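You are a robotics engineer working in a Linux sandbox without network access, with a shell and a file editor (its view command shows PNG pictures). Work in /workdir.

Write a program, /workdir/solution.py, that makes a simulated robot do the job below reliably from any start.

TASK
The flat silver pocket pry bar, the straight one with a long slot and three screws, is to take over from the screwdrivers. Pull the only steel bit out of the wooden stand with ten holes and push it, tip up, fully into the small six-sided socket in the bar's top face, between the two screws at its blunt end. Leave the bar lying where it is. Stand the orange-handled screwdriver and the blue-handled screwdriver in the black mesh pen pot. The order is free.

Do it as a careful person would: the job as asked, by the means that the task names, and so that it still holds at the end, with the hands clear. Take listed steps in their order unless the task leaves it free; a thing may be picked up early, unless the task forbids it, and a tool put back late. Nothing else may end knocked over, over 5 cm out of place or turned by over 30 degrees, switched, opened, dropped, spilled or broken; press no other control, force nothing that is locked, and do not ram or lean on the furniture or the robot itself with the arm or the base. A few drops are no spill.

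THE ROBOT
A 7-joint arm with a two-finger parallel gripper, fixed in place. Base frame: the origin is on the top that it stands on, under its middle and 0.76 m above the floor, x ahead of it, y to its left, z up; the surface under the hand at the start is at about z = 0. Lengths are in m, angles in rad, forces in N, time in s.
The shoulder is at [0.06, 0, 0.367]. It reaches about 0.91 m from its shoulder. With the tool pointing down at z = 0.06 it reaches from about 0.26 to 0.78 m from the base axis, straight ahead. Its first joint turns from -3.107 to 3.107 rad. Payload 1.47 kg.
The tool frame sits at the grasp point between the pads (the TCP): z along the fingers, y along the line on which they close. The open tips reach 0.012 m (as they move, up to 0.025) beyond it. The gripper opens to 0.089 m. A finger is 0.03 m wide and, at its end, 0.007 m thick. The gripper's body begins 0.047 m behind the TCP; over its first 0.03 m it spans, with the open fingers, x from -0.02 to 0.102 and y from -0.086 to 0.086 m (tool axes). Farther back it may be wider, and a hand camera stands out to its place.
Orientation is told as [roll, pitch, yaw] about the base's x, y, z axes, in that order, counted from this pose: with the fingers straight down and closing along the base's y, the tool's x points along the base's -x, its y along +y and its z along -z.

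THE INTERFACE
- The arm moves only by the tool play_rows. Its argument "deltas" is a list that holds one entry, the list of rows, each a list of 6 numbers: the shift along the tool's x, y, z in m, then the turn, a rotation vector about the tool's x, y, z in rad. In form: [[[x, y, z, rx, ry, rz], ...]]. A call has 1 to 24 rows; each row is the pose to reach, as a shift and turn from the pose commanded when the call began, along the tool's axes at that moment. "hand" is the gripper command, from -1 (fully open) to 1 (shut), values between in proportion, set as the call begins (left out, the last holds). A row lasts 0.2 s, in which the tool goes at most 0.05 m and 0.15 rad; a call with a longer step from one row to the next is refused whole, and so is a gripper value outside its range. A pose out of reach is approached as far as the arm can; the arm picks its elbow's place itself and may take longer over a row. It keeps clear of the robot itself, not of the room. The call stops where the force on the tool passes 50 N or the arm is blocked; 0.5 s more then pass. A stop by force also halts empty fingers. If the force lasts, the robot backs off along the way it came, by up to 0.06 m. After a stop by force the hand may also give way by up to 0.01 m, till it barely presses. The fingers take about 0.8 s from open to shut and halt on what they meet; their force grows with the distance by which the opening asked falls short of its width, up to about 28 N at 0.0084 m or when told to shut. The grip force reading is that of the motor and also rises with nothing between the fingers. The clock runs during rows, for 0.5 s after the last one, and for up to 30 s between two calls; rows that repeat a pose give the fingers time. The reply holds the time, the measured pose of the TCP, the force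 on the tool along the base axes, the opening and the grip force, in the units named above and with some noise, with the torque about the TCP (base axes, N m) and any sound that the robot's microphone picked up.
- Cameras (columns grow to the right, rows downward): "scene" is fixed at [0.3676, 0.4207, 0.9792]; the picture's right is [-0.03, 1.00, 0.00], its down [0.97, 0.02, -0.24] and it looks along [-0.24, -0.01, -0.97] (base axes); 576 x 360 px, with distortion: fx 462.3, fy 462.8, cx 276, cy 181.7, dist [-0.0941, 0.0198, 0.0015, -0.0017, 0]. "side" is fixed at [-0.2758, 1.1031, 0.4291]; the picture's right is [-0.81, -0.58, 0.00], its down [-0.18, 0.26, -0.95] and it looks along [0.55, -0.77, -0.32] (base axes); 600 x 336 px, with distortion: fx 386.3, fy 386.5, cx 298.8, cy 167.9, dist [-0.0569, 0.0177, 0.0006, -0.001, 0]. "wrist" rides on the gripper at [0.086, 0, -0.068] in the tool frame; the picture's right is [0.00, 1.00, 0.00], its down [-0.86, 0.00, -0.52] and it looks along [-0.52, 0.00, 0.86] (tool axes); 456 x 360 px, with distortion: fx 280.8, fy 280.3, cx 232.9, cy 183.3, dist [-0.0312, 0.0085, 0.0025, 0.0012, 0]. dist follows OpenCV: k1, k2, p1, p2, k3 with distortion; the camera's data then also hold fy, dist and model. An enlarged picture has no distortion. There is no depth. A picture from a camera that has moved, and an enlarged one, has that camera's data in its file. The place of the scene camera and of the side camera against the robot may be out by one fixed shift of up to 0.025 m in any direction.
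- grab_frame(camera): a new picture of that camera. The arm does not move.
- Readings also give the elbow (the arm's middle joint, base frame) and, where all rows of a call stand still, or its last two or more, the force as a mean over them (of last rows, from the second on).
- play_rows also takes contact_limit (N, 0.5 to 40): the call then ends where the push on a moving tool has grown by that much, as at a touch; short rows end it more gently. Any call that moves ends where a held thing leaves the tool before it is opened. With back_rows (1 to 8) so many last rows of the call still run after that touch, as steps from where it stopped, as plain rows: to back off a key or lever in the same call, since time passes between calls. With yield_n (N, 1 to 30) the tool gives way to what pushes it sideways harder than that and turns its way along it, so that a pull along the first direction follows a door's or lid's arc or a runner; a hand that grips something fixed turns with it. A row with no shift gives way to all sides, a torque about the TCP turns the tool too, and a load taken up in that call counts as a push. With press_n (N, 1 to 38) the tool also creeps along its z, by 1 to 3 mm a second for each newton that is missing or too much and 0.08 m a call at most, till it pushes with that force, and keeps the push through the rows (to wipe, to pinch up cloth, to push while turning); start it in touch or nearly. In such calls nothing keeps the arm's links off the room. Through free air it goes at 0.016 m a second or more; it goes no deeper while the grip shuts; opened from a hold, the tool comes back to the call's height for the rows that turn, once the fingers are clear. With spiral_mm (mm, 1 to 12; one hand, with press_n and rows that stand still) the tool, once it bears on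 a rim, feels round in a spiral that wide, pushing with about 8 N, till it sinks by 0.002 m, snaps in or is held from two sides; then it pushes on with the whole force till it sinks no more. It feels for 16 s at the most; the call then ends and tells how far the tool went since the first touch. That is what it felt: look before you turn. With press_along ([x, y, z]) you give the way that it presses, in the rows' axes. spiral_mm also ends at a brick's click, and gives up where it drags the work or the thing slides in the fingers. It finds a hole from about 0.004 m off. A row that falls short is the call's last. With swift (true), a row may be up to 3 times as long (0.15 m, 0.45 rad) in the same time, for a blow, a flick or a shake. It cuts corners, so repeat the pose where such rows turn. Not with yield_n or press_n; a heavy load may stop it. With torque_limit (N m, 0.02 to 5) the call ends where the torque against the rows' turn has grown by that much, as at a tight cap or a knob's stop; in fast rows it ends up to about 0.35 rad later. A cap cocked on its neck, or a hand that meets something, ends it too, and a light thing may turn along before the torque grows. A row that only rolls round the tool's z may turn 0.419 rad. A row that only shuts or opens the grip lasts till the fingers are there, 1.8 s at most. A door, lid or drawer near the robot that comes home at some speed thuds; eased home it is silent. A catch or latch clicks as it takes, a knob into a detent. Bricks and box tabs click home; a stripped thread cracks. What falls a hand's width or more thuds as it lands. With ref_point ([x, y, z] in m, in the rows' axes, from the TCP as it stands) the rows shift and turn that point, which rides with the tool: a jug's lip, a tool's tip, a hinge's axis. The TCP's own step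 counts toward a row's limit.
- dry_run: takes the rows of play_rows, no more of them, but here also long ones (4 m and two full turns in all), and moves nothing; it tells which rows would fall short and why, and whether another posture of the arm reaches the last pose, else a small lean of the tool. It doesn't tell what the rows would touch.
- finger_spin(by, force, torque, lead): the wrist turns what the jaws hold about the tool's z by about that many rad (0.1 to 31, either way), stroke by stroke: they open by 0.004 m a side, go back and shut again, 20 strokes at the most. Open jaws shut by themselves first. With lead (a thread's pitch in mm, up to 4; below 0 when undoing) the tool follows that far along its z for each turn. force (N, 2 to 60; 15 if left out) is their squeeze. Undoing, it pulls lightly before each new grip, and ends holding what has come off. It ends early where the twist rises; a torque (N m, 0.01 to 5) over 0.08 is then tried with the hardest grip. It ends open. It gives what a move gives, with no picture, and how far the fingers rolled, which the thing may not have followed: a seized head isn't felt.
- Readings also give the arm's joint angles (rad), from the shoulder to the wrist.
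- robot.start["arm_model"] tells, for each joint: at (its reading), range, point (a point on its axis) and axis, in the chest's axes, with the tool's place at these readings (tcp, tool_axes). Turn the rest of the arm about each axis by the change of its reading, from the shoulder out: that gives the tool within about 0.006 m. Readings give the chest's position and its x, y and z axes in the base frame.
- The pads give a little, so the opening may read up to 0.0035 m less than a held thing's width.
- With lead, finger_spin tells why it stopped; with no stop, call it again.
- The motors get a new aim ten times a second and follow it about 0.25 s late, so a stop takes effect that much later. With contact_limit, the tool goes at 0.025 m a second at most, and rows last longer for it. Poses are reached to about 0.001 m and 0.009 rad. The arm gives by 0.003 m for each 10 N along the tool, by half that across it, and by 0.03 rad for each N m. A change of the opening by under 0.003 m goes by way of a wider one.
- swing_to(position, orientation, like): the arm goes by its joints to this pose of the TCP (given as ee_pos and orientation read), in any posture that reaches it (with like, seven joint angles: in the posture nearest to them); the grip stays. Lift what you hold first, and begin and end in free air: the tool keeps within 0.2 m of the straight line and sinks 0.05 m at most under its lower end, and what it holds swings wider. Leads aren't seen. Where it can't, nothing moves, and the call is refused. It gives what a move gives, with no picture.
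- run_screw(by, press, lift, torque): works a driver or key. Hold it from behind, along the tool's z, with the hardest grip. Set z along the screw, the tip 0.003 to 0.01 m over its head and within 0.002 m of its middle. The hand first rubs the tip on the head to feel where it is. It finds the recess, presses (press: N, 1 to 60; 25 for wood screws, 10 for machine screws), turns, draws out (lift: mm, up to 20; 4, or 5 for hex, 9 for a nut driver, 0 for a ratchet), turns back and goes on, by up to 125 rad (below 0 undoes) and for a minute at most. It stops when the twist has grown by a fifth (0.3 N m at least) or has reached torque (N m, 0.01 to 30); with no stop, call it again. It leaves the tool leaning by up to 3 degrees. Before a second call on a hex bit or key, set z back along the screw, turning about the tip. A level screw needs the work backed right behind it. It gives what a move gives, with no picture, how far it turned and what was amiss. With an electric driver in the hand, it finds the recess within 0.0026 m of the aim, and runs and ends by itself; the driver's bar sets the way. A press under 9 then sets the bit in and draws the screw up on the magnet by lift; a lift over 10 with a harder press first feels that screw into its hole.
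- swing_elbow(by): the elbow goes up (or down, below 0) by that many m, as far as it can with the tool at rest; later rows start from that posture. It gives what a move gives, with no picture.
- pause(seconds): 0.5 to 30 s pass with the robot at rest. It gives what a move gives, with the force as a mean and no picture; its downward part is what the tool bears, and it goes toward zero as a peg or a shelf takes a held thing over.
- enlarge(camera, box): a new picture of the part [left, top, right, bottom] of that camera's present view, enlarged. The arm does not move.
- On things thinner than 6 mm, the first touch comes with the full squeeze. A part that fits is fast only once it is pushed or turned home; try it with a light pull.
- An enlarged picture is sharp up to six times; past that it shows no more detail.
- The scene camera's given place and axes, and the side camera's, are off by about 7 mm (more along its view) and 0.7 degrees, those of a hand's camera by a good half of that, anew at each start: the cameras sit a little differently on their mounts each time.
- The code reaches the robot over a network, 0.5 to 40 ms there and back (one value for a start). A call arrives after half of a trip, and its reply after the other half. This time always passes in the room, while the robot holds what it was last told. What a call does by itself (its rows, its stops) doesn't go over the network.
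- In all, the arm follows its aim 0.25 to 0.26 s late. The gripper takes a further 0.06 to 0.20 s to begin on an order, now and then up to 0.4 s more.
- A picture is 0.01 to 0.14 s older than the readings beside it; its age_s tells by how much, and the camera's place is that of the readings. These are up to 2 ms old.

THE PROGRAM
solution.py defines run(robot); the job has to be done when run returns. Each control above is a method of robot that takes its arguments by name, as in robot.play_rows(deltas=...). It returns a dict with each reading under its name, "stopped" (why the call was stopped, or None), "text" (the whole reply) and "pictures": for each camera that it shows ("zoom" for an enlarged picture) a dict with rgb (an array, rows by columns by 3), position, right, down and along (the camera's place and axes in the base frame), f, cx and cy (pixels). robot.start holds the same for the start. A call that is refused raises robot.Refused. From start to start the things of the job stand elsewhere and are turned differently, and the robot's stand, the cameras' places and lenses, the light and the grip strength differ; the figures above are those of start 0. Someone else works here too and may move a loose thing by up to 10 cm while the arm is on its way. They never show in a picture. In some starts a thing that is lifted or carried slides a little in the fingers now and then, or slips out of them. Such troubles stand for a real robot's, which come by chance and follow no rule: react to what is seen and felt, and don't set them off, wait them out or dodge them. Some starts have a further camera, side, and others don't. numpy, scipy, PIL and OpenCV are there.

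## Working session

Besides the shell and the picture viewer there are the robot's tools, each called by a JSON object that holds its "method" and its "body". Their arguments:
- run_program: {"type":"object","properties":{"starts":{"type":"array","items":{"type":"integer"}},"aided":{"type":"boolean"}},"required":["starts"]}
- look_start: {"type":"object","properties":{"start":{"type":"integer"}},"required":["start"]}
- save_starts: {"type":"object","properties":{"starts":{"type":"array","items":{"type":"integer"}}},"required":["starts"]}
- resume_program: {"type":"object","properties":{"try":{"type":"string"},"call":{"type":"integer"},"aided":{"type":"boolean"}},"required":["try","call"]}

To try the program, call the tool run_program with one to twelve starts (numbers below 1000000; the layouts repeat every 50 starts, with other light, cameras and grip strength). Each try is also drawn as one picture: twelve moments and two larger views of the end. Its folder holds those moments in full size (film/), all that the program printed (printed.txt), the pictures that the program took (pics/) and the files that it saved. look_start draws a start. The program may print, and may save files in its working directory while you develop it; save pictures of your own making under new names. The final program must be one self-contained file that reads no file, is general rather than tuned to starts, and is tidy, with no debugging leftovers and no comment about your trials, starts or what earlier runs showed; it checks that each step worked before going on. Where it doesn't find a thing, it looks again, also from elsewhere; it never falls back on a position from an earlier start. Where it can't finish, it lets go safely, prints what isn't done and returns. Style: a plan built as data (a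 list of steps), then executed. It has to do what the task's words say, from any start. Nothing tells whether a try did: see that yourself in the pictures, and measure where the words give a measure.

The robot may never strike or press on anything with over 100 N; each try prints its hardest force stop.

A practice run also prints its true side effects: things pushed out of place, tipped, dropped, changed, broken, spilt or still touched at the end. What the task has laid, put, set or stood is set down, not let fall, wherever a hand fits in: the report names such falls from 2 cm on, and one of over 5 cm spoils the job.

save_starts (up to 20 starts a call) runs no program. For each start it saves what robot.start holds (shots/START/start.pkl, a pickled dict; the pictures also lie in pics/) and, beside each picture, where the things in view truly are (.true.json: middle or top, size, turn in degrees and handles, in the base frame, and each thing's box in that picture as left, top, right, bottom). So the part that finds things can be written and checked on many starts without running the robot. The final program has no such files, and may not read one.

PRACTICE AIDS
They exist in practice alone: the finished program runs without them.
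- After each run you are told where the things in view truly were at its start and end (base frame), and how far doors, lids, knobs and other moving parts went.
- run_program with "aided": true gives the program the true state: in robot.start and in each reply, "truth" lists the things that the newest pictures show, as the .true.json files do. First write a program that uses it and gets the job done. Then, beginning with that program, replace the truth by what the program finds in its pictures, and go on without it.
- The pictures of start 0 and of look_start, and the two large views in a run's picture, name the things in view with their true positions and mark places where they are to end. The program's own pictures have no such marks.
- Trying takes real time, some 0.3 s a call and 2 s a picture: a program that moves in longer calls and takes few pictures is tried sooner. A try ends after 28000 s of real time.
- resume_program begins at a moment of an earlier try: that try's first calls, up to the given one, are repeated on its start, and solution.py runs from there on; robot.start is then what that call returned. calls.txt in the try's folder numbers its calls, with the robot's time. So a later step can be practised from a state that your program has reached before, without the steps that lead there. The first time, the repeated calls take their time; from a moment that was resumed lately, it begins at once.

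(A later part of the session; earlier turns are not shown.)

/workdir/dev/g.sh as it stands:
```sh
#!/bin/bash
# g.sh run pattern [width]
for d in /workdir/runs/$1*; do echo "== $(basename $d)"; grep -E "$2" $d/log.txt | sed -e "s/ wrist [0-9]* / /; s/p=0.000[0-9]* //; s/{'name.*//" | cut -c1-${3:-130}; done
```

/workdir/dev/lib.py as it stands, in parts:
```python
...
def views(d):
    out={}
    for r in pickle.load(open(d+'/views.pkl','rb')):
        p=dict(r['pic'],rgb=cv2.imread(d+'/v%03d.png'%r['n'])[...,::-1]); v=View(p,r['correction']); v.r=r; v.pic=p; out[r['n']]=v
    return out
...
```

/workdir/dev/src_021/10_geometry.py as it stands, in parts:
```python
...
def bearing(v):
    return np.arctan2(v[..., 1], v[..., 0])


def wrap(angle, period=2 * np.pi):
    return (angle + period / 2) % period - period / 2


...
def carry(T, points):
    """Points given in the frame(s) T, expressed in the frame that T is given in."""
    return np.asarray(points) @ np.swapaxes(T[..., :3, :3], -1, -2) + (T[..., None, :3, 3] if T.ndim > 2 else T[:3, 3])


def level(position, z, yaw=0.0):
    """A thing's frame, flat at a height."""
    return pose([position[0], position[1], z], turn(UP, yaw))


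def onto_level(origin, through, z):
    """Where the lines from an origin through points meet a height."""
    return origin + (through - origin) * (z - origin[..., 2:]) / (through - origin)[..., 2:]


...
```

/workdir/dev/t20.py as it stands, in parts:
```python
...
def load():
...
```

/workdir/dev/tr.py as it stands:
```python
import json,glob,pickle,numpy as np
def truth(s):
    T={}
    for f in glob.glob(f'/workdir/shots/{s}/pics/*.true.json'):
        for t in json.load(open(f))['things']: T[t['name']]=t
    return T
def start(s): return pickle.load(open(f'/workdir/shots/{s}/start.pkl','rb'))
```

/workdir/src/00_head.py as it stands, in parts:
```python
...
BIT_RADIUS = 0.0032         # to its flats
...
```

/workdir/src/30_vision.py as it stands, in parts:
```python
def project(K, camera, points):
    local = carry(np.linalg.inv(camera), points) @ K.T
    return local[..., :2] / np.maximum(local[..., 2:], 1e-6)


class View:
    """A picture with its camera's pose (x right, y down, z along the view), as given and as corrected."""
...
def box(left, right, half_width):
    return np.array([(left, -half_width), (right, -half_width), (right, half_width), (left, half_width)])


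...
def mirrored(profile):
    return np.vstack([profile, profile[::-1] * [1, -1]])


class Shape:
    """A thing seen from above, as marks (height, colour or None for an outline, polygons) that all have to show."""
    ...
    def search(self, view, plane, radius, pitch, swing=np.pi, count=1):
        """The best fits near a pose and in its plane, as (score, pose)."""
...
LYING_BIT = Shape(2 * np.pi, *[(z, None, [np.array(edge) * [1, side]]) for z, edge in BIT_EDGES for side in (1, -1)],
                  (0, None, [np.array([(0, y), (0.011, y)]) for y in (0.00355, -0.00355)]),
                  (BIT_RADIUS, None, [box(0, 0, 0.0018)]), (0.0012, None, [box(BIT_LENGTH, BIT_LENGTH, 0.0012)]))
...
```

```bash
cd /workdir && cat dev/m.py && cd runs/029_start14 && python ../../dev/m.py /workdir/dev/v.png 4 0.8 v022.png v023.png v041.png v042.png v043.png v044.png v045.png v046.png && grep -nE '#(1[89]|2[0-4]) ' log.txt | cut -c1-170
```

```text
import sys,cv2,numpy as np
# m.py out cols scale files...
out,cols,sc=sys.argv[1],int(sys.argv[2]),float(sys.argv[3])
ims=[]
for f in sys.argv[4:]:
    im=cv2.imread(f); im=cv2.resize(im,(int(456*sc),int(360*sc)),interpolation=cv2.INTER_AREA if sc<1 else cv2.INTER_CUBIC)
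    cv2.putText(im,'/'.join(f.split('/')[-2:])[-28:-4],(3,12),0,0.4,(0,255,0),1); ims.append(im)
while len(ims)%cols: ims.append(np.zeros_like(ims[0]))
cv2.imwrite(out,np.vstack([np.hstack(ims[i:i+cols]) for i in range(0,len(ims),cols)]))
42:  67s #18 S stand wrist 18 r=0.016 p=0.0012 | 0.88 [281.4, 283.1, 19.0] 45.1 err [0.4, -0.9]
43:  68s #18    pause {} t=49.1 [276.6, 291.0, 124.8] w=17.6 F [0.02, -0.1, 0.11] 
44:  69s #19 S STAR wrist 19 r=0.0015 p=0.00012 | 0.53 [271.9, 292.6, 35.0] 15.0
45:  70s #19    swing_to {} t=50.3 [272.4, 293.1, 104.3] w=17.6 F [0.3, 0.5, -0.3] 
46:  71s #19    play_rows {'contact_limit': 4.0} t=52.0 [271.6, 292.4, 74.1] w=17.6 F [-0.2, 0.5, 0.1] 
47:  71s #19    pause {} t=53.0 [271.3, 292.4, 74.1] w=17.6 F [-0.04, -0.06, -0.08] 
48:  73s #20 S STAR wrist 20 r=0.003 p=0.00012 | 0.60 [271.7, 292.8, 35.0] 15.0
49:  73s #20    play_rows {'contact_limit': 4.0} t=54.7 [271.8, 294.0, 48.6] w=17.6 F [0.7, 0.6, 0.4] 
50:  74s #20    play_rows {} t=55.6 [272.1, 293.5, 48.8] w=17.6 F [0.2, 0.3, -0.1] 
51:  74s #20    play_rows {'contact_limit': 2.5} t=57.5 [272.6, 293.5, 44.3] w=17.6 F [-0.2, 0.7, 0.5] stopped in row 5: the force on the tool changed by as much as was a
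52:  75s #20    play_rows {} t=58.2 [272.5, 293.4, 44.3] w=17.6 F [0.6, 0.1, 0.4] 
53:  76s #20    play_rows {'hand': 1.0} t=59.8 [272.6, 293.4, 44.3] w=6.1 F [-0.1, -0.24, 0.4] 
54:  77s #20    play_rows {} t=60.9 [272.6, 293.4, 44.3] w=6.1 F [0.18, 0.02, 0.47] 
55:  77s #20    pause {} t=61.9 [272.6, 293.4, 44.3] w=6.1 F [0.29, -0.12, 0.16] 
56:  79s #21 S STAR wrist 21 r=0.0025 p=0.0001 | 0.62 [272.0, 293.0, 35.0] 135.0
57:  79s #21 S FOOT wrist 21 r=0.0012 p=0.0001 | 0.02 [270.0, 293.1, 10.0] -45.1
58:  79s #21 held bit 0.62 0.02 [-0.6, 0.1, 9.3] [-0.6, 0.1, 34.3] phase -0.1
59:  80s #21    play_rows {} t=63.4 [272.3, 293.2, 57.3] w=6.1 F [-0.2, -0.1, -0.7] 
60:  81s #21    play_rows {} t=64.6 [271.8, 293.3, 78.4] w=0.1 F [0.9, -0.5, -0.8] 
61:  81s #21 SNAG the upright bit slipped out of the fingers
62:  81s #21    pause {} t=65.7 [272.0, 293.5, 78.6] w=0.1 F [0.25, 0.2, 0.15] 
63:  82s #21    play_rows {'hand': 0.7280898876404494} t=67.0 [272.0, 293.5, 78.5] w=11.7 F [-0.01, 0.04, 0.19] 
64:  82s #21    play_rows {} t=68.3 [271.6, 292.4, 109.3] w=11.7 F [-0.6, -0.1, 0.9] 
65:  82s #21    play_rows {} t=69.4 [271.4, 292.8, 159.2] w=11.7 F [0.7, -0.7, 0.6] 
66:  83s #21    play_rows {'hand': 0.5955056179775281} t=70.8 [271.5, 292.9, 159.1] w=18.3 F [-0.22, 0.02, -0.24] 
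67:  85s #21    swing_to {} t=72.8 [465.4, 342.5, 166.1] w=18.3 F [-0.8, 0.0, 0.5] 
68:  85s #21    pause {} t=73.8 [465.8, 342.4, 166.2] w=18.3 F [-0.03, -0.1, -0.09] 
69:  87s #22 S bar wrist 22 r=0.04 p=0.0015 | 0.71 [473.6, 305.0, 9.5] 43.2 err [1.6, 0.0]
70:  89s #23 S bar wrist 23 r=0.018 p=0.001 | 0.75 [473.1, 305.0, 9.5] 43.2 err [1.1, 0.0]
71:  90s #23 S BAR_DETAILS wrist 23 r=0.018 p=0.0006 | 0.64 [472.4, 304.4, 9.5] 43.0
72:  91s #23 S BAR_DETAILS wrist 23 r=0.018 p=0.0006 | 0.17 [481.9, 313.1, 9.5] -136.8
73:  91s #23 S orange wrist 22 r=0.04 p=0.0015 | 0.62 [622.4, 319.9, 11.5] -52.7 err [0.4, -1.1]
74:  93s #23    swing_to {} t=79.0 [277.1, 290.5, 125.2] w=18.3 F [0.4, -0.5, 0.5] 
75:  94s #23    pause {} t=80.0 [277.2, 290.6, 125.2] w=18.3 F [-0.03, 0.21, -0.2] 
76:  95s #24 S stand wrist 24 r=0.04 p=0.0015 | 0.79 [281.1, 282.6, 19.0] 45.3 err [0.1, -1.4]
```

View /workdir/dev/v.png

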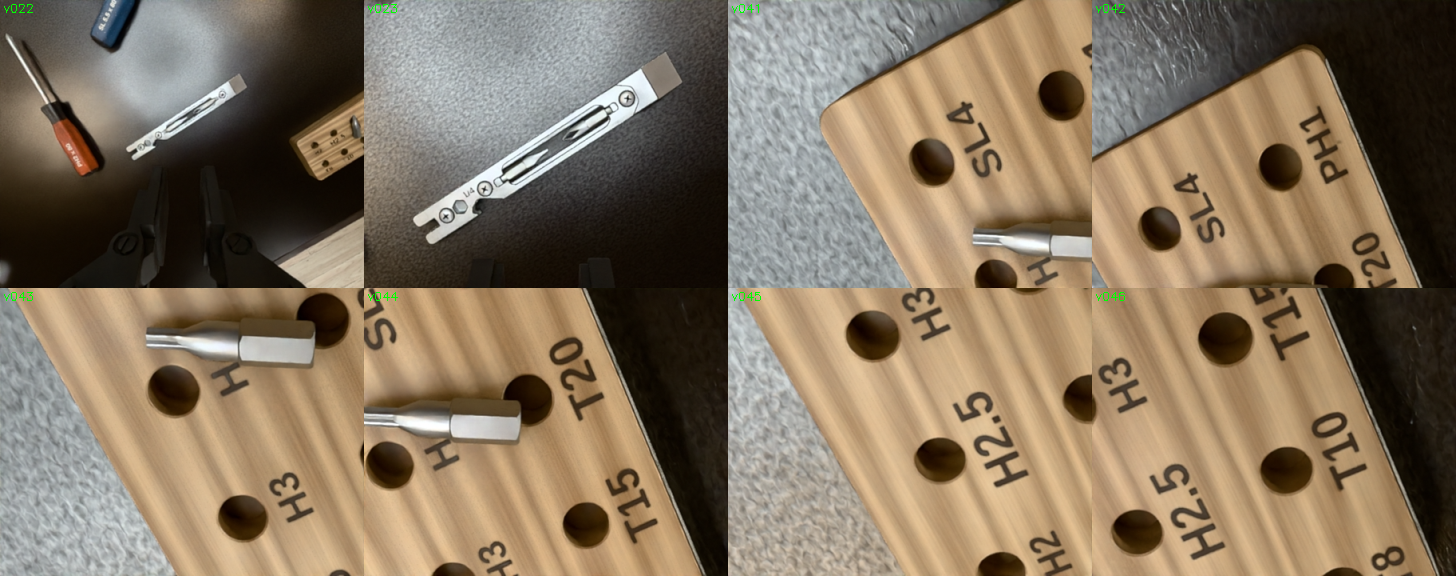

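```bash
cd /workdir && dev/g.sh 029 'RES loose .* \[2[56][0-9]\.[0-9], 2[56][0-9]\.[0-9], 22|SNAG' 150 | head -40; cat dev/t20.py; cat dev/lib.py | head -40
```

```text
== 029_start14
  81s #21 SNAG the upright bit slipped out of the fingers
 783s #140 SNAG the bit is not to be seen
 906s #164 RES loose 0.39 lying bit [262.2, 262.2, 22.2] true [0.262, 0.263, 0.022] [0.019, 0.025]
 968s #174 RES loose 0.40 lying bit [261.4, 263.0, 22.2] true [0.262, 0.263, 0.022] [0.019, 0.025]
 977s #175 RES loose 0.42 lying bit [258.7, 261.5, 22.2] true [0.262, 0.263, 0.022] [0.019, 0.025]
 987s #176 RES loose 0.42 lying bit [261.9, 262.1, 22.2] true [0.262, 0.263, 0.022] [0.019, 0.025]
 995s #177 RES loose 0.40 lying bit [261.3, 262.7, 22.2] true [0.262, 0.263, 0.022] [0.019, 0.025]
1486s #265 SNAG the bit is not to be seen
1589s #288 RES loose 0.37 lying bit [260.5, 262.3, 22.2] true [0.262, 0.263, 0.022] [0.019, 0.025]
1646s #297 RES loose 0.38 lying bit [258.5, 261.5, 22.2] true [0.262, 0.263, 0.022] [0.019, 0.025]
1654s #298 RES loose 0.48 lying bit [261.5, 262.6, 22.2] true [0.262, 0.263, 0.022] [0.019, 0.025]
1661s #299 RES loose 0.35 lying bit [261.1, 262.9, 22.2] true [0.262, 0.263, 0.022] [0.019, 0.025]
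2081s #381 SNAG the bit is not to be seen
2172s #401 RES loose 0.35 lying bit [262.1, 262.1, 22.2] true [0.262, 0.263, 0.022] [0.019, 0.025]
2748s #506 SNAG the bit is not to be seen
3345s #621 SNAG no clear way to look at a thing
3345s #621 SNAG the bit is not to be seen
3447s #643 RES loose 0.42 lying bit [262.3, 262.7, 22.2] true [0.262, 0.263, 0.022] [0.019, 0.025]
3452s #644 RES loose 0.37 lying bit [260.4, 262.3, 22.2] true [0.262, 0.263, 0.022] [0.019, 0.025]
3480s #649 RES loose 0.46 lying bit [261.4, 262.7, 22.2] true [0.262, 0.263, 0.022] [0.019, 0.025]
3487s #650 RES loose 0.39 lying bit [258.5, 261.3, 22.2] true [0.262, 0.263, 0.022] [0.019, 0.025]
3502s #652 RES loose 0.36 lying bit [261.1, 263.0, 22.2] true [0.262, 0.263, 0.022] [0.019, 0.025]
4068s #753 SNAG the bit is not to be seen
4780s #878 SNAG the bit is not to be seen
5480s #1007 SNAG the bit is not to be seen
5599s #1031 RES loose 0.41 lying bit [262.4, 262.9, 22.2] true [0.262, 0.263, 0.022] [0.019, 0.025]
5606s #1032 RES loose 0.37 lying bit [260.6, 262.5, 22.2] true [0.262, 0.263, 0.022] [0.019, 0.025]
5654s #1037 RES loose 0.43 lying bit [261.6, 262.7, 22.2] true [0.262, 0.263, 0.022] [0.019, 0.025]
5662s #1038 RES loose 0.30 lying bit [257.3, 265.7, 22.2] true [0.262, 0.263, 0.022] [0.019, 0.025]
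5677s #1040 RES loose 0.35 lying bit [261.1, 262.8, 22.2] true [0.262, 0.263, 0.022] [0.019, 0.025]
5712s #1046 SNAG no clear way to look at a thing
6138s #1125 SNAG the bit is not to be seen
6238s #1148 RES loose 0.38 lying bit [260.4, 262.2, 22.2] true [0.262, 0.263, 0.022] [0.019, 0.025]
6267s #1153 RES loose 0.44 lying bit [260.4, 262.1, 22.2] true [0.262, 0.263, 0.022] [0.019, 0.025]
6274s #1154 RES loose 0.50 lying bit [261.7, 262.6, 22.2] true [0.262, 0.263, 0.022] [0.019, 0.025]
6276s #1154 SNAG no clear way to the lying bit
6291s #1157 RES loose 0.44 lying bit [258.4, 261.5, 22.2] true [0.262, 0.263, 0.022] [0.019, 0.025]
6297s #1158 RES loose 0.47 lying bit [261.3, 262.7, 22.2] true [0.262, 0.263, 0.022] [0.019, 0.025]
6303s #1159 RES loose 0.37 lying bit [261.1, 262.8, 22.2] true [0.262, 0.263, 0.022] [0.019, 0.025]
from lib import *
B='size fifteen star bit'
def load():
    out=[]
    for d in sorted(glob.glob('runs/02[3-9]_*')+glob.glob('runs/03*')):
        last=None
        for n,v in views(d).items():
            for t in v.r['truth'] or []:
                if t['name']==B: last=t
            if v.r['caller'] in('comb','loose_bit','sight_lying_bit') and last:
                v.d,v.n,v.t=d[5:],n,last; v.wide=v.K[0,0]<400
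                v.up=last['foot_top_z'][1]-last['foot_top_z'][0]>0.02
                c=np.array(last['centre']); a=np.radians(last['yaw'])
                v.T=level(c,c[2]-0.0125,a) if v.up else level(c-0.0125*heading(a),c[2],a)
                uv=project(v.K,v.camera,c); v.has=bool(np.all(np.abs(uv/v.size-0.5)<(0.47 if v.wide else 0.3)))
                v.mid=onto_level(v.camera[:3,3],carry(v.camera,np.linalg.inv(v.K)@np.r_[v.size/2,1]),0.0032)
                out.append(v)
    return out
P=BIT_PROFILE
def lying(kind):
    if kind==0: return LYING_BIT
    ends=[box(0,0,0.003)],[box(BIT_LENGTH,BIT_LENGTH,0.0015)]
    m=[[stroke(P[a:b]*[1,s])] for a,b in((0,2),(3,5),(4,6)) for s in(1,-1)]
    if kind==1: return Shape(2*np.pi,*[(0,None,p) for p in m+list(ends)])
    if kind==2: return Shape(2*np.pi,*[(0,None,p) for p in m[:4]+[m[4]+m[5]]+[ends[0]+ends[1]]])
    if kind==3: return Shape(2*np.pi,*[(0,None,p) for p in m+[ends[0],ends[1],[box(0.0127,0.0127,0.0025)]]])
if __name__=='__main__':
    V=[v for v in load() if not v.wide]
    pos=[v for v in V if v.has and not v.up]; neg=[v for v in V if not v.has][::3]
    print(len(pos),len(neg))
    def along(v): d=unit(v.T[:3,3]-v.camera[:3,3]); return abs(d@v.T[:3,0]/d[2])
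    pos.sort(key=along); print('along',[round(along(v),2) for v in pos])
    for kind,pitch in((0,0.0003),(0,0.0005),(1,0.0003),(1,0.0005),(2,0.0005),(3,0.0005)):
        S=lying(kind)
        p=[S.search(v,v.T,0.003,pitch,0.1)[0][0] for v in pos]
        n=[]
        for v in neg:
            e=Eyes.__new__(Eyes); e.things=v.r['things']; g=e.ground(v.camera[:3,3],v.mid,BIT_RADIUS)
            n.append(S.search(v,level(g,g[2]),0.02,pitch)[0][0])
        print(kind,pitch,'pos',np.round(p,2).tolist(),'\n   neg',np.round(sorted(n)[::-1][:10],2).tolist())
import glob,sys,os,time,pickle
sys.path.insert(0,'/workdir/dev')
from tr import *
for _f in sorted(glob.glob('/workdir/src/[0-9]*.py')): exec(compile(open(_f).read(),_f,'exec'))
NAMES={'stand':'bit stand','bar':'pocket pry bar','pot':'pen pot','orange':'cross screwdriver','blue':'flat screwdriver'}
def undist(p):
    K=np.array([[p['f'],0,p['cx']],[0,p['fy'],p['cy']],[0,0,1]]); K2=K.copy(); K2[1,1]=p['f']
    q=dict(p); q['rgb']=cv2.undistort(p['rgb'],K,p['dist'],None,K2); return q
def true_poses(T):
    out={}
    for n,k in NAMES.items():
        if k in T: out[n]=pose([*T[k]['centre'][:2],LEVELS[n]],turn(UP,np.radians(T[k]['yaw'])))
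    if 'pry bar side socket' in T:
        s=T['pry bar side socket']; S=np.array(s['top']); a=np.radians(s['yaw']+92)
        out['bar']=pose([*(S-0.053*heading(a+np.radians(88)))[:2],BAR_TOP],turn(UP,a+np.radians(88)))
        if 'stand' not in out: out['stand']=pose([*(S+turn(UP,a)@np.array([-0.123,-0.203,0]))[:2],STAND_TOP],turn(UP,a+np.pi/2))
    return out
def views(d):
    out={}
    for r in pickle.load(open(d+'/views.pkl','rb')):
        p=dict(r['pic'],rgb=cv2.imread(d+'/v%03d.png'%r['n'])[...,::-1]); v=View(p,r['correction']); v.r=r; v.pic=p; out[r['n']]=v
    return out
def mm(v,k=1): return np.round(np.asarray(v)*1000,k).tolist()
```

```bash
cd /workdir/runs/029_start14 && python ../../dev/m.py /workdir/dev/v.png 4 0.8 v164.png v174.png v175.png v176.png v177.png v297.png v298.png v299.png v1037.png v1038.png v1153.png v1154.png && du -sh . && df -h /workdir | tail -1
```

```text
550M	.
/dev/vda        252G  3.9G   78G   5% /
```

View /workdir/dev/v.png

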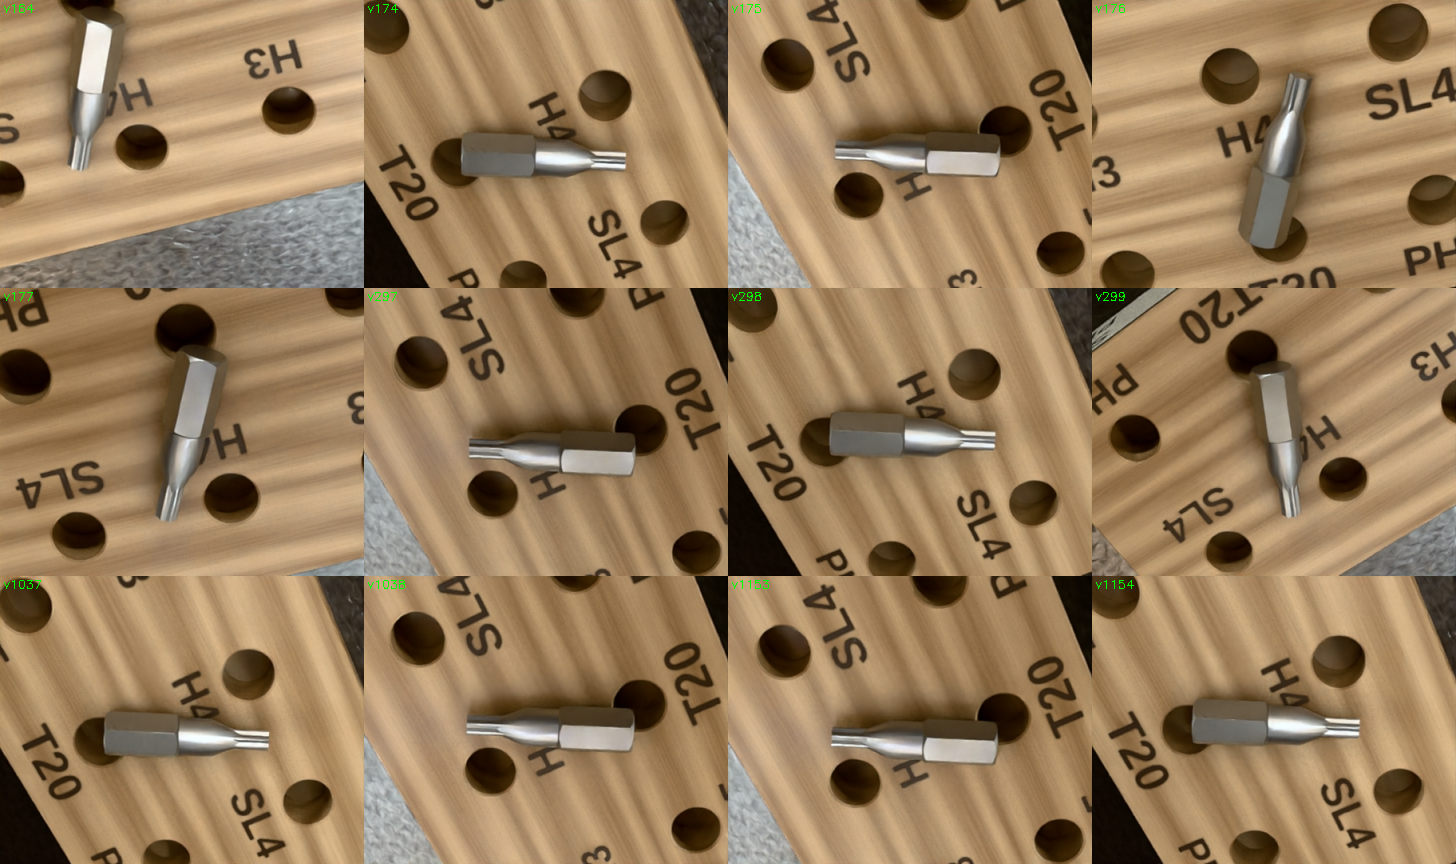

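```bash
cd /workdir && cat > dev/t27.py <<'EOF'
from lib import *
B='size fifteen star bit'
d='runs/029_start14'
R=pickle.load(open(d+'/views.pkl','rb'))
pos,neg=[],[]; last=None
for r in R:
    for t in r['truth'] or []:
        if t['name']==B: last=t
    if r['caller']!='loose_bit' or r['n']<41: continue
    p=dict(r['pic'],rgb=np.zeros((360,456,3),np.uint8)); v=View(p,r['correction'])
    mid=onto_level(v.camera[:3,3],carry(v.camera,np.linalg.inv(v.K)@np.r_[v.size/2,1]),0.0222)
    loc=carry(np.linalg.inv(r['things']['stand']),mid)
    if abs(loc[0])>0.07 or abs(loc[1])>0.034: continue
    c=np.array([0.2615,0.2627,0.0222]); a=np.radians(last['yaw'])
    T=level(c,c[2],a)
    uv=project(v.K,v.camera,carry(T,[(-0.0125,0,0),(0.0125,0,0)]))
    inside=np.all(np.abs(uv/v.size-0.5)<0.48); out=np.linalg.norm(mid-c)>0.04
    if not(inside or out): continue
    p['rgb']=cv2.imread(d+'/v%03d.png'%r['n'])[...,::-1]; v=View(p,r['correction']); v.n=r['n']; v.T=T; v.mid=mid; v.stand=r['things']['stand']
    (pos if inside else neg).append(v)
print(len(pos),len(neg),last)
pickle.dump(([dict(v.__dict__) for v in pos],[dict(v.__dict__) for v in neg[::4]]),open('/tmp/wood.pkl','wb'))
for v in pos[:6]:
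    im=v.rgb; r=im[...,2]/(im[...,0]+20); print(v.n,np.round(np.percentile(r,[5,25,50,75,95,99]),2))
EOF
cd /workdir && PYTHONPATH=dev python dev/t27.py
```

```text
Traceback (most recent call last):
  File "/workdir/dev/t27.py", line 1, in <module>
    from lib import *
  File "/workdir/dev/lib.py", line 4, in <module>
    for _f in sorted(glob.glob('/workdir/src/[0-9]*.py')): exec(compile(open(_f).read(),_f,'exec'))
                                                           ~~~~^^^^^^^^^^^^^^^^^^^^^^^^^^^^^^^^^^^^
  File "/workdir/src/00_head.py", line 12, in <module>
    import cv2
ModuleNotFoundError: No module named 'cv2'
```

```bash
cd /workdir && echo $PYTHONPATH; time python dev/t27.py
```

```text
37 62 {'name': 'size fifteen star bit', 'centre': [0.262, 0.263, 0.022], 'size': [0.025, 0.007, 0.006], 'yaw': -73.0, 'tilt': 180, 'foot_top_z': [0.019, 0.025]}
43 [0.25 0.55 0.59 0.9  0.94 0.95]
164 [0.35 0.55 0.59 0.66 0.91 0.94]
174 [0.08 0.47 0.52 0.55 0.59 0.83]
175 [0.03 0.46 0.52 0.57 0.88 0.93]
176 [0.18 0.48 0.53 0.56 0.59 0.82]
177 [0.02 0.45 0.51 0.56 0.62 0.88]
real	0m2.575s
user	0m2.061s
sys	0m0.578s
```

```bash
cd /workdir && cat > dev/t28.py <<'EOF'
from lib import *
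def mk(d):
    v=View.__new__(View); v.__dict__.update(d); return v
pos,neg=[[mk(d) for d in l] for l in pickle.load(open('/tmp/wood.pkl','rb'))]
def grey(rgb): return 3*np.minimum(rgb[...,2]/(rgb[...,0]+20),0.9)
M=np.array([0.0125,0])
def cen(marks): return Shape(2*np.pi,*[(z,c,[p-M for p in ps]) for z,c,ps in marks])
E=list(LYING_BIT.marks)
flat=(BIT_RADIUS,grey,[box(0,0.011,0.00183)]); body=(0.0016,grey,[box(0,0.011,0.003)])
tap=(0.001,grey,[mirrored(np.array([(0.011,0.003),(0.0145,0.0029),(0.02,0.0016),(0.025,0.0016)]))])
tip=(0.0005,grey,[box(0.018,0.025,0.0016)])
merged=[(BIT_RADIUS,None,[box(0,0.011,0.00183)]),(0,None,E[2][2]+E[3][2]+E[4][2]+E[5][2]),E[8]]
var={'edges':E,'E+2':E+[flat,tap],'m+2':merged+[flat,tap],'m+3':merged+[flat,tap,tip],'c3':[flat,tap,tip],'m+b':merged+[body,tap,tip]}
for k,marks in var.items():
  S=cen(marks)
  for pitch in (0.0005,):
    t0=time.time(); P=[];Er=[]
    for v in pos[::2]:
        s,T=S.search(v,level(v.mid,0.0222),0.018,pitch)[0]; s,T=S.search(v,T,0.001,0.0004,0.05)[0]
        P.append(s); Er.append(np.r_[carry(np.linalg.inv(v.T),T[:3,3])[:2]*1000,np.degrees(wrap(bearing(T[:3,0])-bearing(v.T[:3,0])))])
    N=[]
    for v in neg[::3]:
        s,T=S.search(v,level(v.mid,0.0222),0.018,pitch)[0]; s,T=S.search(v,T,0.001,0.0004,0.05)[0]; N.append(s)
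    Er=np.array(Er); good=np.abs(Er[:,:2]).max(1)<5
    print(k,'%.0fs'%(time.time()-t0),'pos',np.round(sorted(P),2).tolist(),'neg',np.round(sorted(N)[::-1][:5],2).tolist(),'found',good.sum(),len(good),'err',np.round(Er[good].min(0),1),np.round(Er[good].max(0),1))
EOF
time python dev/t28.py
```

```text
edges 30s pos [0.29, 0.3, 0.32, 0.36, 0.4, 0.42, 0.44, 0.44, 0.44, 0.44, 0.45, 0.45, 0.47, 0.47, 0.48, 0.48, 0.49, 0.51, 0.51] neg [0.38, 0.37, 0.36, 0.36, 0.33] found 16 19 err [-0.5 -1.3 -5.7] [0.7 0.3 1.8]
E+2 34s pos [0.38, 0.4, 0.4, 0.41, 0.43, 0.44, 0.44, 0.45, 0.45, 0.46, 0.46, 0.48, 0.48, 0.49, 0.49, 0.52, 0.53, 0.53, 0.56] neg [0.48, 0.31, 0.29, 0.28, 0.27] found 19 19 err [  -0.6   -1.1 -179.7] [  0.7   0.7 177.4]
m+2 13s pos [0.43, 0.46, 0.48, 0.52, 0.52, 0.52, 0.53, 0.53, 0.53, 0.53, 0.54, 0.54, 0.55, 0.55, 0.56, 0.57, 0.59, 0.6, 0.63] neg [0.5, 0.4, 0.35, 0.34, 0.32] found 19 19 err [  -0.6   -0.8 -175.3] [  3.    1.2 179.7]
m+3 15s pos [0.44, 0.46, 0.53, 0.56, 0.56, 0.57, 0.57, 0.57, 0.57, 0.57, 0.57, 0.58, 0.6, 0.6, 0.6, 0.61, 0.62, 0.62, 0.65] neg [0.6, 0.41, 0.39, 0.3, 0.29] found 19 19 err [  -2.7   -0.3 -177.8] [  0.8   0.5 179.8]
c3 4s pos [0.71, 0.72, 0.73, 0.75, 0.77, 0.79, 0.79, 0.8, 0.8, 0.81, 0.81, 0.81, 0.82, 0.83, 0.85, 0.86, 0.87, 0.87, 1.24] neg [1.18, 1.15, 0.89, 0.87, 0.73] found 6 19 err [  -0.5   -0.2 -171.9] [  0.    0.4 177.7]
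m+b 15s pos [0.38, 0.51, 0.52, 0.53, 0.54, 0.55, 0.55, 0.56, 0.56, 0.56, 0.56, 0.56, 0.57, 0.58, 0.59, 0.59, 0.6, 0.61, 0.61] neg [0.46, 0.42, 0.36, 0.34, 0.25] found 18 19 err [  -0.8   -0.3 -180. ] [  0.4   1.2 179.9]
real	1m51.362s
user	1m51.260s
sys	0m0.148s
```

```bash
cd /workdir && python - <<'EOF'
s=open('dev/t28.py').read()
i=s.index('var={')
s=s[:i]+'''
end=(BIT_RADIUS,None,[box(0,0,0.0018),box(0.011,0.011,0.0018)])
var={'edges':E,'E+2':E+[flat,tap],'E+3':E+[flat,tap,tip],'m+2':merged+[flat,tap],'m+3':merged+[flat,tap,tip]}
def find(S,v,fine):
    fits=[T for s,T in S.search(v,level(v.mid,0.0222),0.018,0.0005,count=2) if np.all(np.abs(carry(np.linalg.inv(v.stand),T[:3,3])[:2])<(0.064,0.028))]
    return max([S.search(v,T@level([0,0],0,a),0.004,fine,0.1)[0] for T in fits[:1] for a in(0,np.pi)]+[(0,np.eye(4))],key=lambda f:f[0])
for k,marks in var.items():
  S=cen(marks)
  for fine in (0.00025,0.0004):
    t0=time.time(); P=[];Er=[]
    for v in pos[::2]:
        s,T=find(S,v,fine)
        P.append(s); Er.append(np.r_[carry(np.linalg.inv(v.T),T[:3,3])[:2]*1000,np.degrees(wrap(bearing(T[:3,0])-bearing(v.T[:3,0])))])
    N=[find(S,v,fine)[0] for v in neg[::3]]
    Er=np.array(Er); good=np.abs(Er[:,:2]).max(1)<5
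    print(k,fine,'%.0fs'%(time.time()-t0),'pos',np.round(sorted(P),2).tolist(),'neg',np.round(sorted(N)[::-1][:5],2).tolist(),'found',good.sum(),len(good),'err',np.round(Er[good].min(0),1),np.round(Er[good].max(0),1),flush=True)
'''
open('dev/t28.py','w').write(s)
EOF
time python dev/t28.py
```

```text
edges 0.00025 56s pos [0.31, 0.31, 0.36, 0.37, 0.38, 0.38, 0.38, 0.38, 0.38, 0.39, 0.4, 0.41, 0.42, 0.43, 0.44, 0.44, 0.45, 0.45, 0.45] neg [0.39, 0.38, 0.38, 0.37, 0.35] found 17 19 err [-0.4 -1.2 -6.1] [0.6 0.3 1.9]
edges 0.0004 44s pos [0.32, 0.32, 0.36, 0.4, 0.4, 0.42, 0.44, 0.44, 0.44, 0.44, 0.45, 0.45, 0.47, 0.47, 0.48, 0.48, 0.49, 0.51, 0.51] neg [0.37, 0.37, 0.36, 0.35, 0.35] found 17 19 err [-0.5 -1.3 -5.7] [0.7 0.3 2. ]
E+2 0.00025 62s pos [0.4, 0.42, 0.42, 0.42, 0.43, 0.43, 0.43, 0.44, 0.44, 0.44, 0.45, 0.45, 0.45, 0.45, 0.45, 0.47, 0.48, 0.48, 0.5] neg [0.3, 0.29, 0.29, 0.27, 0.26] found 19 19 err [-0.4 -0.8 -3.8] [0.6 0.3 2. ]
E+2 0.0004 51s pos [0.4, 0.4, 0.41, 0.41, 0.43, 0.44, 0.44, 0.45, 0.45, 0.46, 0.46, 0.48, 0.48, 0.49, 0.49, 0.52, 0.53, 0.53, 0.56] neg [0.32, 0.3, 0.29, 0.28, 0.28] found 19 19 err [  -0.6   -1.  -179.7] [  0.7   0.7 179.6]
E+3 0.00025 63s pos [0.42, 0.44, 0.44, 0.44, 0.45, 0.45, 0.45, 0.45, 0.45, 0.46, 0.46, 0.46, 0.46, 0.47, 0.47, 0.49, 0.49, 0.5, 0.52] neg [0.31, 0.29, 0.27, 0.27, 0.25] found 19 19 err [-0.4 -0.4 -0.9] [0.6 0.3 1.9]
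E+3 0.0004 53s pos [0.4, 0.43, 0.44, 0.45, 0.46, 0.47, 0.47, 0.47, 0.48, 0.48, 0.48, 0.49, 0.5, 0.5, 0.51, 0.53, 0.54, 0.55, 0.57] neg [0.32, 0.29, 0.28, 0.27, 0.27] found 19 19 err [  -0.5   -0.2 -179.7] [  0.7   0.7 180. ]
m+2 0.00025 29s pos [0.4, 0.47, 0.49, 0.49, 0.5, 0.5, 0.51, 0.51, 0.51, 0.51, 0.52, 0.52, 0.52, 0.53, 0.53, 0.54, 0.55, 0.57, 0.6] neg [0.4, 0.34, 0.31, 0.27, 0.24] found 18 19 err [  -0.8   -0.5 -175.4] [  1.8   0.4 179.6]
m+2 0.0004 23s pos [0.46, 0.48, 0.52, 0.52, 0.52, 0.53, 0.53, 0.53, 0.53, 0.54, 0.54, 0.55, 0.55, 0.55, 0.56, 0.57, 0.59, 0.6, 0.63] neg [0.42, 0.35, 0.32, 0.32, 0.24] found 18 19 err [  -0.7   -0.3 -177. ] [  0.6   0.5 179.7]
m+3 0.00025 27s pos [0.5, 0.54, 0.54, 0.54, 0.54, 0.54, 0.55, 0.55, 0.55, 0.55, 0.56, 0.56, 0.56, 0.56, 0.56, 0.57, 0.57, 0.62, 0.62] neg [0.39, 0.33, 0.29, 0.24, 0.0] found 19 19 err [  -0.9   -0.4 -175.4] [  0.7   0.5 179.6]
m+3 0.0004 18s pos [0.53, 0.56, 0.56, 0.56, 0.57, 0.57, 0.57, 0.57, 0.58, 0.58, 0.58, 0.6, 0.6, 0.6, 0.61, 0.61, 0.62, 0.62, 0.65] neg [0.42, 0.35, 0.3, 0.26, 0.0] found 19 19 err [  -0.8   -0.3 -177.6] [  0.5   0.5 179.8]
real	7m7.666s
user	6m57.132s
sys	0m2.152s
```

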